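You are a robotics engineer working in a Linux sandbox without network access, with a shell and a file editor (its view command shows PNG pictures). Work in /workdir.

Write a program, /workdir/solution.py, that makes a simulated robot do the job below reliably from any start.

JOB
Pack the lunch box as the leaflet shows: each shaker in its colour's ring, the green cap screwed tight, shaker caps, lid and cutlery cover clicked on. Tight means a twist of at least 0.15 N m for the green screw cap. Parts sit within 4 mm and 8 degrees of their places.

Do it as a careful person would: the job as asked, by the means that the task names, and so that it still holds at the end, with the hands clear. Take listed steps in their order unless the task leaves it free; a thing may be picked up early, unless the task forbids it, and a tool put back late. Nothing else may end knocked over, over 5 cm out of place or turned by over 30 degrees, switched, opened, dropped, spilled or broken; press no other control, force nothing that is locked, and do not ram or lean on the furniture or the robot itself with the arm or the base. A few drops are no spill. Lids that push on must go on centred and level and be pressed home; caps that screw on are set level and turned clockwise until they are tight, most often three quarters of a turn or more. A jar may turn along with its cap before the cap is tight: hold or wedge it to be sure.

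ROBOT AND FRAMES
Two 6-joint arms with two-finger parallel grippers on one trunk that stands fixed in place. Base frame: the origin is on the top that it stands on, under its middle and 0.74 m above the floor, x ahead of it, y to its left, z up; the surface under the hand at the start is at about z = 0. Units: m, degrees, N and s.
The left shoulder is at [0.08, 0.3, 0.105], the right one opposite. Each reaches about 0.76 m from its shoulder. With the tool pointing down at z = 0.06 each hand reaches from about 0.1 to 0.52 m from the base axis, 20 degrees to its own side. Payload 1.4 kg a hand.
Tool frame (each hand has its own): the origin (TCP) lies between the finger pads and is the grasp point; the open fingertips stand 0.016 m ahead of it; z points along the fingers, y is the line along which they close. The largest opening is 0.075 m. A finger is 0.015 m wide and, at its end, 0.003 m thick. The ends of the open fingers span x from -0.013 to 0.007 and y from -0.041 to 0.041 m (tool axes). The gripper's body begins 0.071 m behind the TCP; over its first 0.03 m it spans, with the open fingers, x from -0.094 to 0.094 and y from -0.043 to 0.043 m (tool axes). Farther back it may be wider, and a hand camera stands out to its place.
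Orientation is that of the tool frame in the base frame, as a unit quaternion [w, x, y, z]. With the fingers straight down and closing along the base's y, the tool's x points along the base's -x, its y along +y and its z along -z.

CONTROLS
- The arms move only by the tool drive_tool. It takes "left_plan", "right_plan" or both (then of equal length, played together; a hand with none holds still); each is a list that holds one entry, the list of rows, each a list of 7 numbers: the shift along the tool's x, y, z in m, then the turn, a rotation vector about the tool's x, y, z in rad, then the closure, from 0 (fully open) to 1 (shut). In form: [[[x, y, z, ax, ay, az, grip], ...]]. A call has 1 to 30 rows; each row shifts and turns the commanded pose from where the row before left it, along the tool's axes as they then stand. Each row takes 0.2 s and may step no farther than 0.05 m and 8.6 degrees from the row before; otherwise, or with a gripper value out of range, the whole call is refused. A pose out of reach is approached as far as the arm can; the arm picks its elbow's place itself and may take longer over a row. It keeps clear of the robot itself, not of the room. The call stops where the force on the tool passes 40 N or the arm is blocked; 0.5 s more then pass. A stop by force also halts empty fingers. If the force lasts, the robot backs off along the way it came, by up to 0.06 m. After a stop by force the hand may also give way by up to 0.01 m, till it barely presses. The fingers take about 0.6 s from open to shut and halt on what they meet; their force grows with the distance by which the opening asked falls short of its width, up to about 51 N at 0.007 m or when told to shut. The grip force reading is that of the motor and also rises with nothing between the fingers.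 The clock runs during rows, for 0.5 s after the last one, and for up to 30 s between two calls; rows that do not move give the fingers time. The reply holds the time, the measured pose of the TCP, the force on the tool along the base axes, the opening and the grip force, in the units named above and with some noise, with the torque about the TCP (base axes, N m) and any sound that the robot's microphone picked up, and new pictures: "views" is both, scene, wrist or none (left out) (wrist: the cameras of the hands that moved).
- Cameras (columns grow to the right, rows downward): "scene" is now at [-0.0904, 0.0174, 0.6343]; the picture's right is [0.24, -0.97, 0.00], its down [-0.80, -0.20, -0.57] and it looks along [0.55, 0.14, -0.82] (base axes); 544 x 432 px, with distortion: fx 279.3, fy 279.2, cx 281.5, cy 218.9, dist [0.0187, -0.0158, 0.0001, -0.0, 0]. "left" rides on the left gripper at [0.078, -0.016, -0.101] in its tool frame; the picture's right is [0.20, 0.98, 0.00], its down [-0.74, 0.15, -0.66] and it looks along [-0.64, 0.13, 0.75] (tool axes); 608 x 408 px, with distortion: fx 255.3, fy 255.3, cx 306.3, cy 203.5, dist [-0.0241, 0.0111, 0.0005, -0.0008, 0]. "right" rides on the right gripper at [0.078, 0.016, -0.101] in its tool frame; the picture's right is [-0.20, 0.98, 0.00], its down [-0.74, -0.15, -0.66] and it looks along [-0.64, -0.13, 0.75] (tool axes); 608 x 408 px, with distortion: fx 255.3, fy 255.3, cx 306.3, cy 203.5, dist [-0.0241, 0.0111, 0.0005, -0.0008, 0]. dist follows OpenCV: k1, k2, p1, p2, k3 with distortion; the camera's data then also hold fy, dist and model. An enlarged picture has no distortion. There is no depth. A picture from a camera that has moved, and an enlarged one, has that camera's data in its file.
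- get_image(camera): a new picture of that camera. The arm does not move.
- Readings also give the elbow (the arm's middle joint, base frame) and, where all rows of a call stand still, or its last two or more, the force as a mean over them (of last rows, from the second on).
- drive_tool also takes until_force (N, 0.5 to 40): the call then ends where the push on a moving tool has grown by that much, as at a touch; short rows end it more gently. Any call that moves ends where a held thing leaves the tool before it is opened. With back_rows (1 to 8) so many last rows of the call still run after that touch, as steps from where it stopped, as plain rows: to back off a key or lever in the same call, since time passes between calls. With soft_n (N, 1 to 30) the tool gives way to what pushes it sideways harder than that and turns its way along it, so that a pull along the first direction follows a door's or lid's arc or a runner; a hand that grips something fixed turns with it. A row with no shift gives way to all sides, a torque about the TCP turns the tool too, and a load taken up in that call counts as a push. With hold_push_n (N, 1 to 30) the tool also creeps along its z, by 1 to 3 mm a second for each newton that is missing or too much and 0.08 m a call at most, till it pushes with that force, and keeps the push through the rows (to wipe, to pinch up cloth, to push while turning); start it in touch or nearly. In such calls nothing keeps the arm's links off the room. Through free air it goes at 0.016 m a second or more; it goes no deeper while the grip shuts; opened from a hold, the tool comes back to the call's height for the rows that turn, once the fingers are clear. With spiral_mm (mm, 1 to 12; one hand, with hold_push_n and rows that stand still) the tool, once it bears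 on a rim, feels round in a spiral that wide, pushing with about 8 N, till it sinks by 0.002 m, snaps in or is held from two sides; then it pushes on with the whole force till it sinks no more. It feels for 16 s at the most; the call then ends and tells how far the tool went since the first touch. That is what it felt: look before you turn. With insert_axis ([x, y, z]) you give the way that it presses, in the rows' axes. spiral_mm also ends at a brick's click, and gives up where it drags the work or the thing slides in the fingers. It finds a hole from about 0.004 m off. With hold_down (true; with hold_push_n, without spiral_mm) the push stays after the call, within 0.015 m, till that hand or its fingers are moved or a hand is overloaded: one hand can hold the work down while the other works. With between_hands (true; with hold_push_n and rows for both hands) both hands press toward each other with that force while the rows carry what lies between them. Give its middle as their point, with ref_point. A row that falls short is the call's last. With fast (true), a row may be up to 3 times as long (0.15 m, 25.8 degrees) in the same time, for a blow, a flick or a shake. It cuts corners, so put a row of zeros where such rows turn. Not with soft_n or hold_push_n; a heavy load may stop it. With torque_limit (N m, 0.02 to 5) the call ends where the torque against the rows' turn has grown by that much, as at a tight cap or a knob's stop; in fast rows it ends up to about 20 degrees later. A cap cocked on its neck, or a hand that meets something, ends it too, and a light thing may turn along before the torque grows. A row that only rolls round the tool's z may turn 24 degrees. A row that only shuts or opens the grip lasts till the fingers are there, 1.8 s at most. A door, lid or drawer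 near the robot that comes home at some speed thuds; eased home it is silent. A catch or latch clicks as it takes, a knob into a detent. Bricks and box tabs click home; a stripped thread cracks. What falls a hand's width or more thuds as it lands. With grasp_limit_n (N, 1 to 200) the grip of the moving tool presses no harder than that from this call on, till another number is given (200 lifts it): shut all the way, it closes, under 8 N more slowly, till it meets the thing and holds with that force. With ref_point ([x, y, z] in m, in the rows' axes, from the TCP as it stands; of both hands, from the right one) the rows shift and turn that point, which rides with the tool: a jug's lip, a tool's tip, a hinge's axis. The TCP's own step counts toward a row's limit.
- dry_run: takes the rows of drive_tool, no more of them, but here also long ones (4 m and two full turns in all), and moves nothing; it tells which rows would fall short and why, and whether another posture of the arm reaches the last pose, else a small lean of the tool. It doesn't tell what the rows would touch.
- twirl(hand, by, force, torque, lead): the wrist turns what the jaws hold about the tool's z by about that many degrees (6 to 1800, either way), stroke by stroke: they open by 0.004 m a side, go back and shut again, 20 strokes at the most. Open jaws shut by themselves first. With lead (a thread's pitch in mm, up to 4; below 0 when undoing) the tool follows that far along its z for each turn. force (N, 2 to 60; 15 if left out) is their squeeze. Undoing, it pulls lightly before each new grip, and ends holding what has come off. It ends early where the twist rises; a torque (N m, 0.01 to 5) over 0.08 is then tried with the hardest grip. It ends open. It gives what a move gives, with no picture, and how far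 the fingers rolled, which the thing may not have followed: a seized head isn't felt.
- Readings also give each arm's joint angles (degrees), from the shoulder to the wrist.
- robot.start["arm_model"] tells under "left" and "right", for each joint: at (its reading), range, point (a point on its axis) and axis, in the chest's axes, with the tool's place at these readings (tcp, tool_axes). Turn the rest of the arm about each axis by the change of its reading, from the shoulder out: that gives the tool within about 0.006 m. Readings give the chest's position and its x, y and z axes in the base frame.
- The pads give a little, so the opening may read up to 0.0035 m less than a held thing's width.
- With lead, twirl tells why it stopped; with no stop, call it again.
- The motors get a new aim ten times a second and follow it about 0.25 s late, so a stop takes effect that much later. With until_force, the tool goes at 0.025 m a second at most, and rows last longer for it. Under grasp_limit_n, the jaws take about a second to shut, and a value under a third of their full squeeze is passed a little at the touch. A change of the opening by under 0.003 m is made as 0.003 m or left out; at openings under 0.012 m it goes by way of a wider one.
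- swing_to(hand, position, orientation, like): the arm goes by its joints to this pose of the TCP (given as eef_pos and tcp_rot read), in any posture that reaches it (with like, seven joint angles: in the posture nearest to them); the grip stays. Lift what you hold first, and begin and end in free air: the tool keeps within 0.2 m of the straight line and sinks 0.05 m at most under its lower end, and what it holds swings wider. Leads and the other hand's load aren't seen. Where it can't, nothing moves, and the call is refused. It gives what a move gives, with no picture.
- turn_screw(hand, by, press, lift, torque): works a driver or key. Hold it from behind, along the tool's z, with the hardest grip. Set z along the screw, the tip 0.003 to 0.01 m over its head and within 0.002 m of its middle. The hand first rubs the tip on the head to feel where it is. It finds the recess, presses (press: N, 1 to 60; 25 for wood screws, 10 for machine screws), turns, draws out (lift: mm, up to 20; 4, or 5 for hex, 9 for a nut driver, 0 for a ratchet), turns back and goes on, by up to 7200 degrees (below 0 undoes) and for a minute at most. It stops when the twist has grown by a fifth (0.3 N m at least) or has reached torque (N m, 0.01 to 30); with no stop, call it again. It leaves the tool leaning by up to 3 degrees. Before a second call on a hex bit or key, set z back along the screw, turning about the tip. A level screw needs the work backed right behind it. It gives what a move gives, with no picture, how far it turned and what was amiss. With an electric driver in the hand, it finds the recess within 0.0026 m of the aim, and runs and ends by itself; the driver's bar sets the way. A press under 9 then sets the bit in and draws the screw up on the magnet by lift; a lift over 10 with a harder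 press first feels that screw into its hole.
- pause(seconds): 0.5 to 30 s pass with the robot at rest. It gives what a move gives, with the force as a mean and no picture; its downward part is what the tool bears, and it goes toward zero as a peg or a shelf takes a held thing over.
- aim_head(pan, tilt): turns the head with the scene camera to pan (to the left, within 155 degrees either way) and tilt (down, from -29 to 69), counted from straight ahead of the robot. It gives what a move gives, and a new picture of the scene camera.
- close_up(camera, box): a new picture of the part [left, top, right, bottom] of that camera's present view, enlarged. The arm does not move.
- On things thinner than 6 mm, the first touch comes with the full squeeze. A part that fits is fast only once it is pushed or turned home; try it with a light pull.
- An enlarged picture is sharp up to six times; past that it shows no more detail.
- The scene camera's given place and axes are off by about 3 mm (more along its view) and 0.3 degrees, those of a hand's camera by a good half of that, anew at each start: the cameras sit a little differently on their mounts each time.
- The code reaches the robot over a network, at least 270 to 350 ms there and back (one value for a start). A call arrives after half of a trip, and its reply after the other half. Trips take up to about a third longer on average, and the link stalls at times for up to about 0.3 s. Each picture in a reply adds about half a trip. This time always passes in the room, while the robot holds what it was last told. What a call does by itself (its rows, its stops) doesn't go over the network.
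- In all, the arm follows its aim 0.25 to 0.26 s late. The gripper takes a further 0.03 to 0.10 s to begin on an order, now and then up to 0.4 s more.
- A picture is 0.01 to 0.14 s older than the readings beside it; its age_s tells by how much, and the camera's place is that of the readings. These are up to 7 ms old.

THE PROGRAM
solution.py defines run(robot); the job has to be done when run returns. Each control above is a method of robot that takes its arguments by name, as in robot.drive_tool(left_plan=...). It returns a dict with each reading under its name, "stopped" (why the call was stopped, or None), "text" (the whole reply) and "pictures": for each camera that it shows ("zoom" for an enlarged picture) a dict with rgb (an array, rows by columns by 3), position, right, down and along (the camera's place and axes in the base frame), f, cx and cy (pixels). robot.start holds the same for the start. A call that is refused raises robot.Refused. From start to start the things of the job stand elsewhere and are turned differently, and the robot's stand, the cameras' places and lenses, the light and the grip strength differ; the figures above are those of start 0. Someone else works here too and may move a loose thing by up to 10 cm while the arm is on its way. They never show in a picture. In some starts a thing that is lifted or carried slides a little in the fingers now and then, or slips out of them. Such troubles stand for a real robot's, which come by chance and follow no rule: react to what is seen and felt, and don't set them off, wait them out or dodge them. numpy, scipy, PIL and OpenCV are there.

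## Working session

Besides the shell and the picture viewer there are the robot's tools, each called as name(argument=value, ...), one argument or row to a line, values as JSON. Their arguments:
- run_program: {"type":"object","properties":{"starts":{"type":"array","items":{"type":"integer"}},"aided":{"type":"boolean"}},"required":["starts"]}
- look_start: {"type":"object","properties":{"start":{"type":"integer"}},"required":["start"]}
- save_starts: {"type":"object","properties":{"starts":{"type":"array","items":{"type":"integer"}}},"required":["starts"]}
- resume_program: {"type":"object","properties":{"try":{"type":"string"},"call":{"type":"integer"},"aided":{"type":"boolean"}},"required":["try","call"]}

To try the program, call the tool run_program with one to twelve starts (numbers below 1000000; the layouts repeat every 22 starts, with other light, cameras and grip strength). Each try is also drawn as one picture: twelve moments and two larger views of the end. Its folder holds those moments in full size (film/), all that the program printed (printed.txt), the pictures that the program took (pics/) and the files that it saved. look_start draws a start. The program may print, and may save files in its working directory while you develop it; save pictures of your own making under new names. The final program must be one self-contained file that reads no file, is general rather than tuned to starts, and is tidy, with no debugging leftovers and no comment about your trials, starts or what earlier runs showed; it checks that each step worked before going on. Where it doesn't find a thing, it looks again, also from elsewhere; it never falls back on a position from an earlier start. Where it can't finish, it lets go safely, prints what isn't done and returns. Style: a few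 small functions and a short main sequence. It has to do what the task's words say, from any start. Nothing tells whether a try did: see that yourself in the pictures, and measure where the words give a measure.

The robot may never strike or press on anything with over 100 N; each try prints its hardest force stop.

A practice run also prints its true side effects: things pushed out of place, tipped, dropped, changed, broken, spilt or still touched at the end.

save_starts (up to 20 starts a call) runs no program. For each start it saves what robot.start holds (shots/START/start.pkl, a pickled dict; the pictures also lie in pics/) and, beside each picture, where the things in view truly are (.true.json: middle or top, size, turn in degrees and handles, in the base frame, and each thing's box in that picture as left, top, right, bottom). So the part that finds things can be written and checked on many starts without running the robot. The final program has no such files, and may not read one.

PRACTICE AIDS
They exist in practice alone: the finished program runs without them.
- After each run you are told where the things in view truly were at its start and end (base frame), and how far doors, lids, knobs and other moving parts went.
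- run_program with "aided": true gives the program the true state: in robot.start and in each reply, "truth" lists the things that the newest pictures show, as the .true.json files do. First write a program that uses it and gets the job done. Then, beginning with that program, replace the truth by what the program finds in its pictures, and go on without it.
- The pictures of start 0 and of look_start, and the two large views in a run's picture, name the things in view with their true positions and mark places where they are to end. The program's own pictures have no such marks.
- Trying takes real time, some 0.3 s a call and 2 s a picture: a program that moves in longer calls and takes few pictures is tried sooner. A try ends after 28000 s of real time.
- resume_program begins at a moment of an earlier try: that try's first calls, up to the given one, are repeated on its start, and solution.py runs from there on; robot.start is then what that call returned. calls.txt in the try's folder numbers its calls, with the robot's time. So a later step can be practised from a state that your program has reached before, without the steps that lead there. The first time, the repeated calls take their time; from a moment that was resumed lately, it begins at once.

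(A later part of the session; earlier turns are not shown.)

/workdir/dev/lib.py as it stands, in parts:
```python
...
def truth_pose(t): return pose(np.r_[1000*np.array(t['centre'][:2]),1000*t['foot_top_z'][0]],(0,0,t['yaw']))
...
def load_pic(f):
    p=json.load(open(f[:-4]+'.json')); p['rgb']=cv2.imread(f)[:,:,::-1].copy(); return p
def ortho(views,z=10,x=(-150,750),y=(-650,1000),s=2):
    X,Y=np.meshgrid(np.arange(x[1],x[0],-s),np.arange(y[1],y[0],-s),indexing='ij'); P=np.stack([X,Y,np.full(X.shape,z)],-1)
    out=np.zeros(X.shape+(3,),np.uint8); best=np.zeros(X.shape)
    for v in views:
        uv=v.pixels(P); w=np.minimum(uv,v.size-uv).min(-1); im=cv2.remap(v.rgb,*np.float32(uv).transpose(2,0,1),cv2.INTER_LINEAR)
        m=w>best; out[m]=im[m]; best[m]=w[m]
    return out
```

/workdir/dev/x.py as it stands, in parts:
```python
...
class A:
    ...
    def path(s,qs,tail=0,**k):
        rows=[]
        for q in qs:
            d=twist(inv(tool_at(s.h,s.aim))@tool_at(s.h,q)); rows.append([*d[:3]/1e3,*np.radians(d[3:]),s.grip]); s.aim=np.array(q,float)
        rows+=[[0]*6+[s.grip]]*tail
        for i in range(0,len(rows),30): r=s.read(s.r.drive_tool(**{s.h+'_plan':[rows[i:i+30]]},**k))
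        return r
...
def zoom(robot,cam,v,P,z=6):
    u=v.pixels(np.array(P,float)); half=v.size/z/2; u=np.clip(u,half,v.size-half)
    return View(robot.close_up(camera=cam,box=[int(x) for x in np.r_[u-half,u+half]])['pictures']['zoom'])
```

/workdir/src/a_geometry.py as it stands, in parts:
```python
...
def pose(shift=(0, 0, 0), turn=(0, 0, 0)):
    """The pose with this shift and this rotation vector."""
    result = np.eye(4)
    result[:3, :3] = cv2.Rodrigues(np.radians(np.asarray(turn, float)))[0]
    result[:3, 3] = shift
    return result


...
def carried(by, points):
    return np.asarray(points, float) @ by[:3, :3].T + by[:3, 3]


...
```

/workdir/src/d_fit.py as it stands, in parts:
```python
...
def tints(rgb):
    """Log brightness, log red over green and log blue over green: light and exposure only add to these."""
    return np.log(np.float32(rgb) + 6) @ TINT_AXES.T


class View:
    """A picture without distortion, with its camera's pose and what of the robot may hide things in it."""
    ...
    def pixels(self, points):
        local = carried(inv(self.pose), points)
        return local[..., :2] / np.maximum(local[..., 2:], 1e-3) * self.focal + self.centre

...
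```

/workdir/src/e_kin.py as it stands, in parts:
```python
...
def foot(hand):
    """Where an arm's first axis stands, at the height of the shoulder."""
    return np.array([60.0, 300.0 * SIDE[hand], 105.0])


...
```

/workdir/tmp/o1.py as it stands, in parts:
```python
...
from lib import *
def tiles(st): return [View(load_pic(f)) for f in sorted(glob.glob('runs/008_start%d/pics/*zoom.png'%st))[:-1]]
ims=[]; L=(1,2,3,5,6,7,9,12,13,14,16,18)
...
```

View /workdir/tmp/a.png

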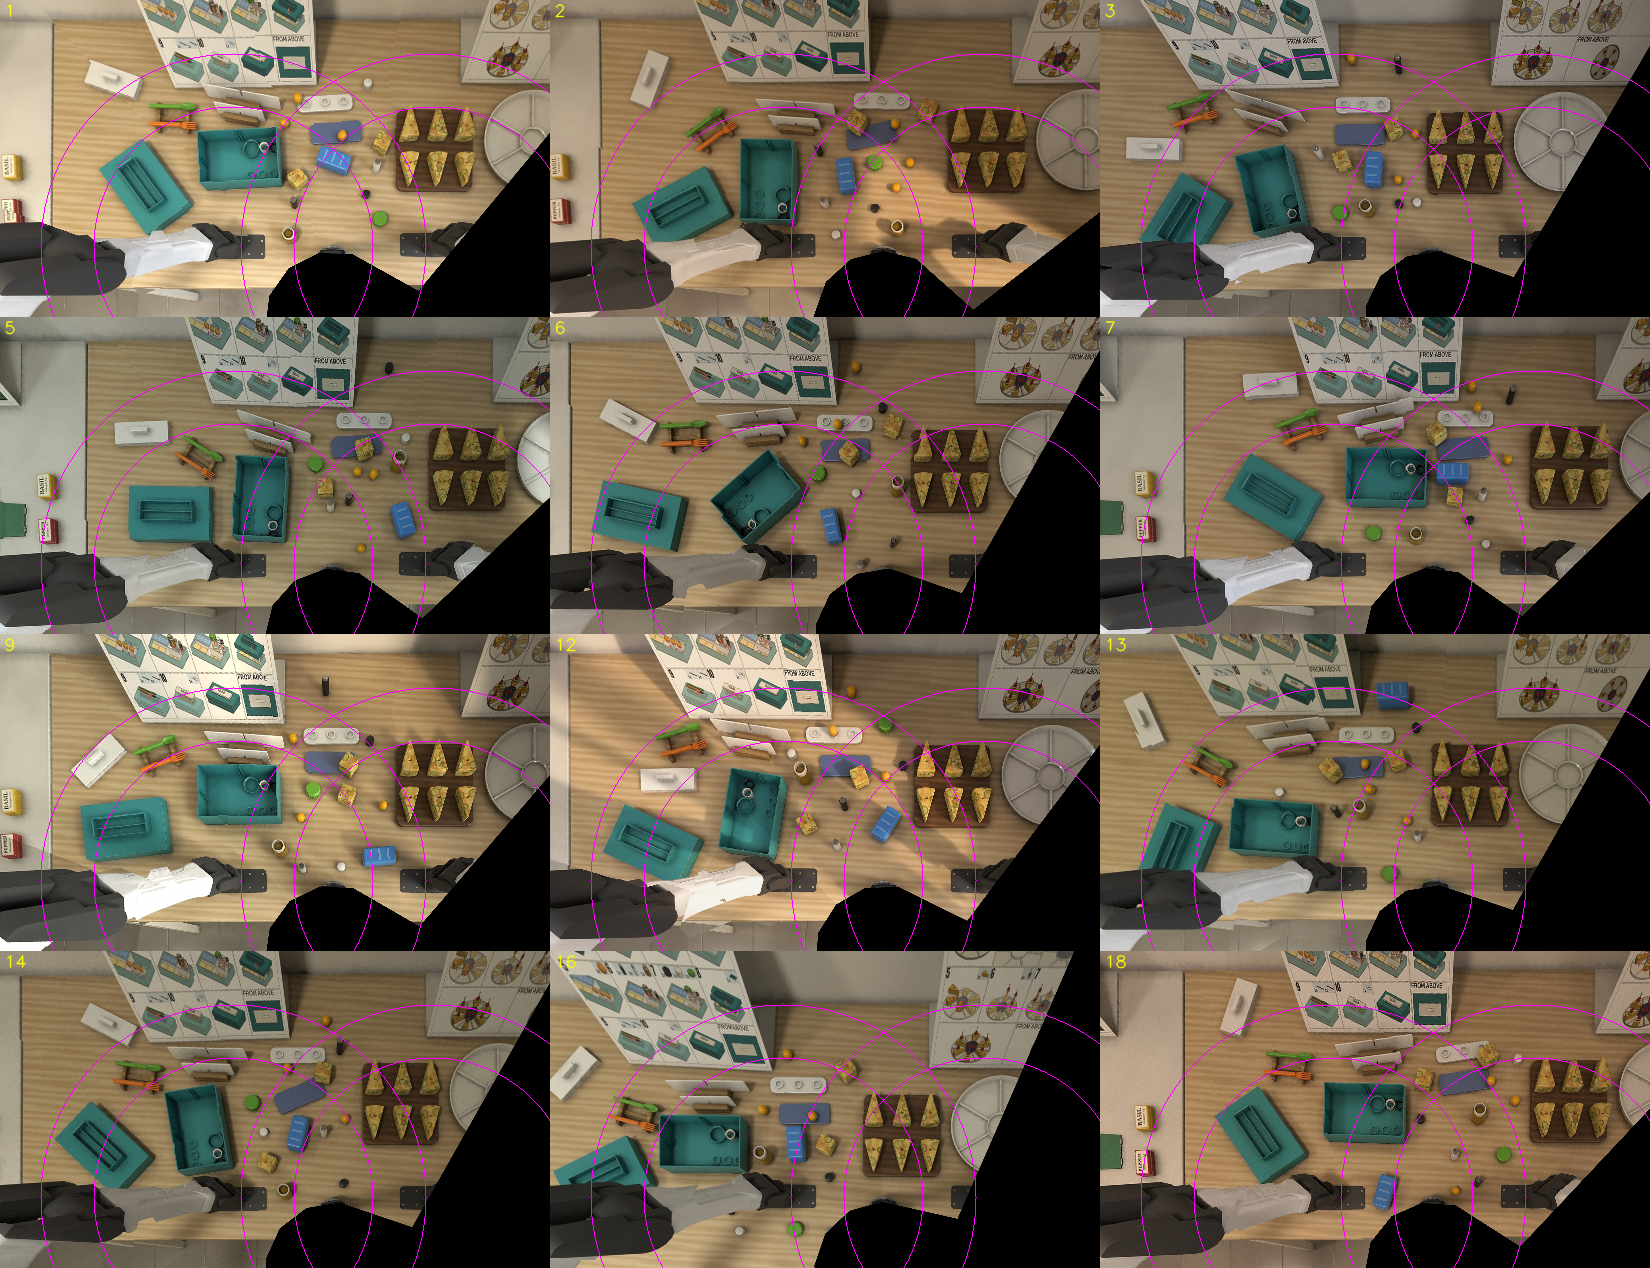

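```bash
cd /workdir; python3 dev/mont.py 2 1.4 runs/008_start{1,16,9,13}/pics/025_zoom.png; ls runs/008_start16/pics | tail -4
```

```text
024_scene.json
024_scene.png
025_zoom.json
025_zoom.png
```

View /workdir/tmp/a.png

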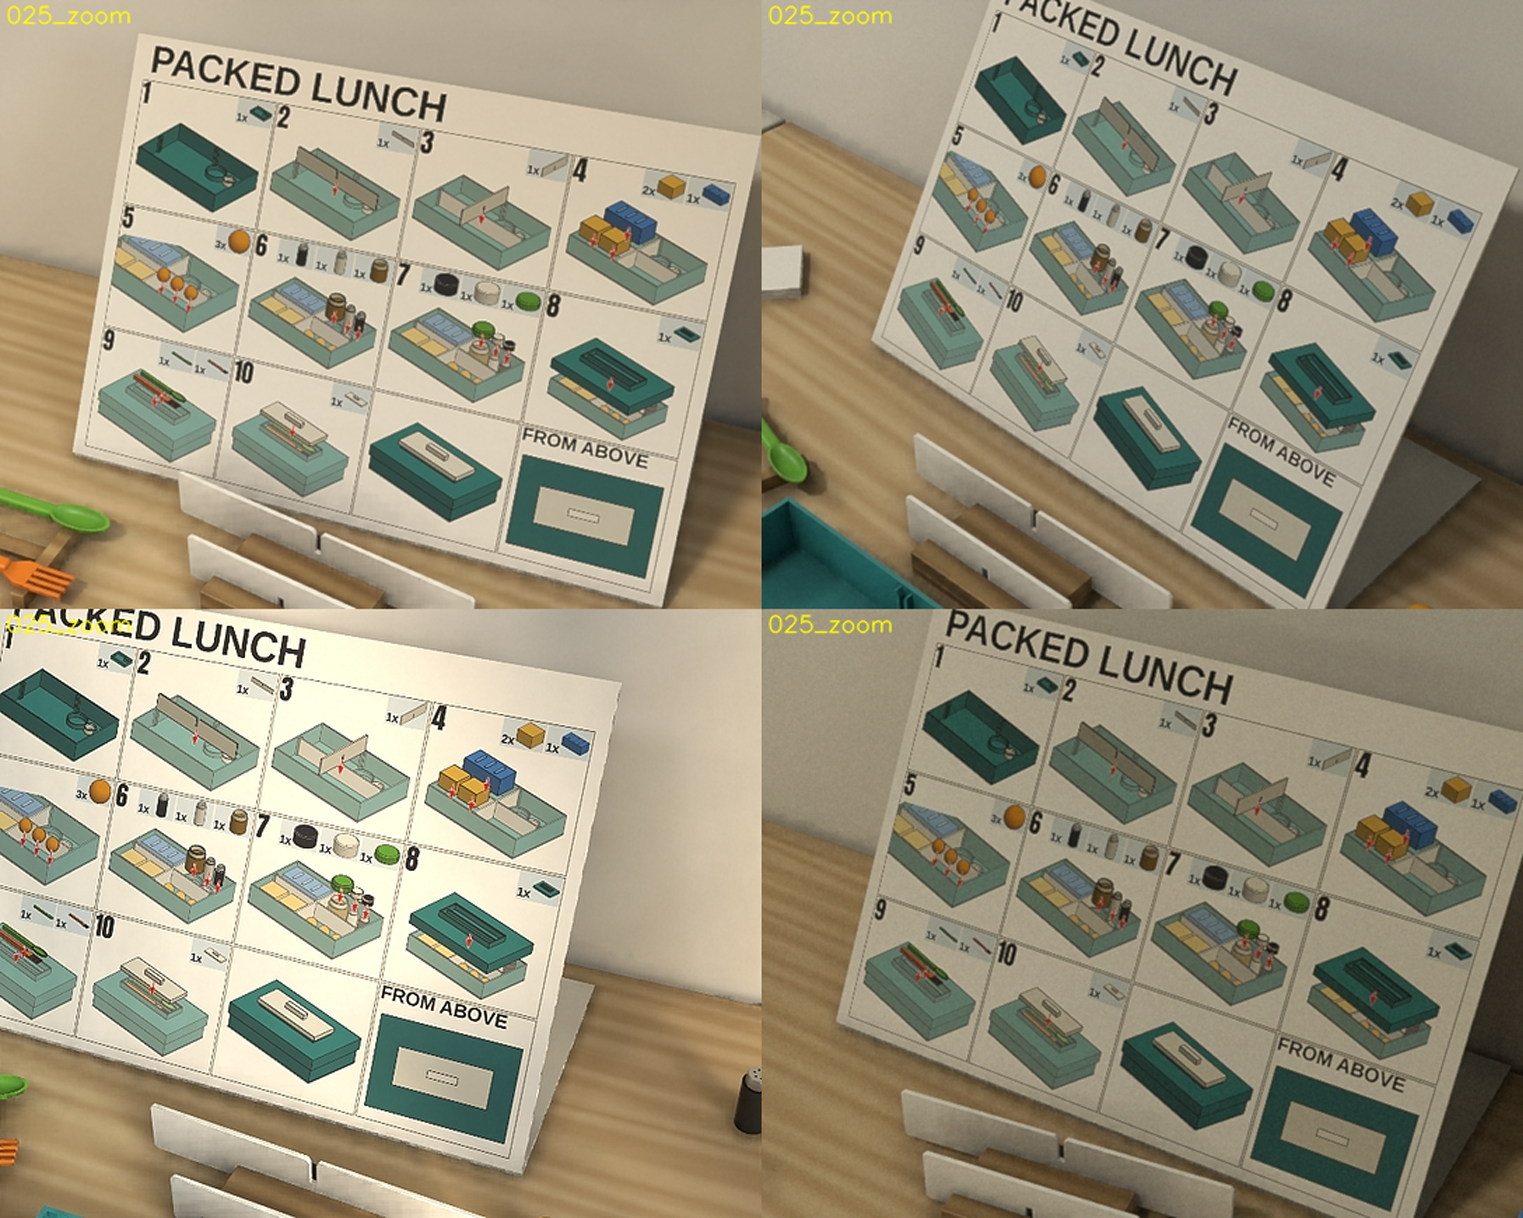

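```bash
cd /workdir; cat > tmp/l5.py <<'E'
import sys; sys.path.insert(0,'/workdir/dev')
from lib import *
from scipy.optimize import least_squares
V={s:View(load_pic('runs/008_start%d/pics/025_zoom.png'%s)) for s in (1,16,9,13)}
O={1:dict(BL=(73,453),BR=(664,604),TL=(139,33),a=(519,453),b=(664,489),c=(646,578),d=(505,543)),16:dict(BL=(110,342),TR=(757,168),K=(719,481),a=(458,443),b=(581,508),c=(546,598),d=(428,532)),9:dict(BR=(524,1174-609),TR=(621,682-609),K=(594,987-609),a=(378,1013-609),b=(523,1047-609),c=(504,1143-609),d=(365,1109-609)),13:dict(BL=(74,1022-609),K=(749,1069-609),a=(510,1061-609),b=(670,1106-609),c=(648,1207-609),d=(491,1162-609))}
def res(p):
    W,H,a,K,u0,u1,v0,v1=p[:8]; r=[]; s,c=np.sin(np.radians(a)),np.cos(np.radians(a))
    on=lambda y,t:(t*s,y,t*c)
    P=dict(BL=on(W/2,0),BR=on(-W/2,0),TL=on(W/2,H),TR=on(-W/2,H),K=(K,-W/2,0),a=on(u0,v1),b=on(u1,v1),c=on(u1,v0),d=on(u0,v0))
    for i,st in enumerate(O):
        x,y,t=p[8+3*i:11+3*i]
        for k,u in O[st].items(): r+=list(V[st].pixels(carried(pose((x,y,0),(0,0,t)),P[k]))-np.array(u)/1.4)
    return r
s=least_squares(res,[400,300,20,200,-100,-190,15,80]+[540,300,0]*4); print(s.x,np.round(s.fun,1))
E
python3 tmp/l5.py
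```

```text
[ 425.88  302.99   29.36  186.01 -103.08 -197.64   13.09   75.13  543.27  264.05    0.67  452.09  546.79   -2.45  533.09  356.65    0.17  563.5   429.82    2.22] [ 1.1 -1.   1.5  1.3 -1.8 -0.6  0.2 -0.6  0.8 -1.7  0.   1.4 -2.1  0.1 -0.2  1.  -0.1 -0.5 -1.7  0.4  2.  -1.6  1.4  2.6 -0.7  2.2 -0.9 -4.2  1.  -1.7  0.7  0.9 -1.7
  1.   0.4 -0.4  0.8  1.   0.9  1.4 -2.5 -1.9 -0.1  2.6  0.4 -3.4  6.3  0.2 -1.7  3.2 -6.1  1.7  1.6 -3.7]
```

```bash
cd /workdir
ls shots/0 shots/0/pics; python3 - <<'E'
import sys; sys.path.insert(0,'/workdir/dev')
from lib import *
for st in range(20):
    d=json.load(open('shots/%d/pics/000_scene.true.json'%st)) if os.path.exists('shots/%d/pics/000_scene.true.json'%st) else None
    d=d if isinstance(d,list) else d.get('things',d)
    b=[t for t in d if t['name']=='lunch box'][0]; T=truth_pose(b)
    G=carried(T,[(95,35,0),(29,35,0),(89,-35,0),(-81,-35,0),(-56,35,0),(0,0,0)])
    r=lambda P,h:norm(np.atleast_2d(P)[:,:2]-foot(h)[:2],axis=1).round().astype(int)
    far=[(t['name'].split()[0][:4]+t['name'].split()[-1][:3],min(r(1000*np.array(t['centre']),h)[0] for h in SIDE)) for t in d]
    print(st,T[:2,3],b['yaw'],'L',r(G,'left'),'R',r(G,'right'),' '.join('%s:%d'%f for f in far if f[1]>500 or f[1]<150))
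E
```

```text
shots/0:
pics
start.pkl

shots/0/pics:
000_left.json
000_left.png
000_left.true.json
000_right.json
000_right.png
000_right.true.json
000_scene.json
000_scene.png
000_scene.true.json
0 [305. 249.] -97.0 L [307 289 241 223 287 250] R [524 585 506 671 665 601] fritsqu:504 orantom:547 orantom:604 saltsha:135
1 [306. 266.] -87.0 L [313 289 249 212 279 248] R [553 608 522 677 683 617] whitcap:518
2 [235. 328.] 179.0 L [ 80 146 108 264 231 177] R [600 611 670 710 635 652] 
3 [219. 464.] -167.0 L [132 186 189 316 263 228] R [712 737 781 848 775 780] orantom:564 peppsha:571 travfor:551 travspo:598 greecap:108
4 [ 323. -131.] -89.0 L [605 548 569 417 478 505] R [309 330 243 337 373 313] orantom:503 greecap:140 whitcap:519
5 [243. 207.] 177.0 L [150 198 110 273 271 205] R [485 497 555 600 526 539] 
6 [251. 362.] 132.0 L [149 158 219 272 202 201] R [716 676 768 682 630 689] orantom:624
7 [300. 132.] -91.0 L [380 338 327 224 298 293] R [433 487 399 554 560 494] orantom:549
8 [312.  55.] -90.0 L [445 397 398 272 344 351] R [387 434 343 487 501 435] icepac:534
9 [302. 268.] -90.0 L [305 284 240 213 278 244] R [548 606 522 681 683 617] peppsha:625
10 [292. 152.] -89.0 L [362 320 310 207 281 275] R [447 501 413 567 574 508] fritsqu:510 orantom:515 greecap:145
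11 [305.  39.] -93.0 L [451 403 404 279 350 358] R [367 415 325 473 484 418] orantom:557 greecap:142
12 [242. 378.] -9.0 L [298 242 266 112 179 198] R [752 740 683 663 733 702] orantom:588 travspo:525 greecap:548
13 [195. 459.] -94.0 L [175 211 119 264 274 209] R [682 747 679 849 831 771] icepac:558
14 [251. 389.] -170.0 L [110 176 145 298 260 211] R [646 671 715 784 711 715] fritsqu:147 orantom:594 peppsha:522
15 [298. 319.] -82.0 L [294 277 228 214 276 239] R [602 656 569 720 729 663] fritsqu:572 fritsqu:568
16 [201. 517.] -90.0 L [214 258 166 316 325 259] R [743 807 736 904 891 829] greecap:107 blaccap:149
17 [301. 306.] -88.0 L [293 278 225 221 281 241] R [583 641 557 715 718 652] fritsqu:584 whitcap:633
18 [295. 193.] -92.0 L [335 302 277 204 277 258] R [478 535 451 610 612 546] 
19 [310. 164.] -84.0 L [372 330 320 215 289 285] R [476 525 434 579 593 527] orantom:574 peppsha:132
```

```bash
cd /workdir; cat > tmp/p2.py <<'E'
import sys; sys.path.insert(0,'/workdir/dev')
from lib import *
def tiles(st): return [View(load_pic(f)) for f in sorted(glob.glob('runs/008_start%d/pics/*zoom.png'%st))[:-1]]
ims=[]
for st in (9,):
    V=tiles(st)
    im=ortho(V,8,x=(-160,620),y=(-600,440),s=.8).copy()
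    for x in range(-150,620,50): cv2.line(im,(0,int((620-x)/.8)),(15,int((620-x)/.8)),(0,255,255)); cv2.putText(im,str(x),(18,int((620-x)/.8)+4),0,.45,(0,255,255))
    for y in range(-600,440,50): cv2.line(im,(int((440-y)/.8),0),(int((440-y)/.8),15),(0,255,255)); cv2.putText(im,str(y),(int((440-y)/.8)-12,28),0,.45,(0,0,255))
    t=tints(im); w=np.median(t[100:800:5,400:900:5].reshape(-1,3),0)
    for n,P in dict(tray=(415,20),board=(350,-330),board2=(260,-280),dish=(495,-35),rack=(432,260)).items():
        r,c=int((620-P[0])/.8),int((440-P[1])/.8); print(n,t[r-4:r+4,c-4:c+4].mean((0,1))-w); cv2.circle(im,(c,r),4,(255,0,0))
    cv2.imwrite('tmp/a.png',im[:,:,::-1])
E
python3 tmp/p2.py
```

```text
tray [-0.23 -0.21  0.47]
board [-0.92  0.18 -0.15]
board2 [-1.16  0.18 -0.17]
dish [ 0.34 -0.12  0.23]
rack [ 0.18 -0.11  0.21]
```

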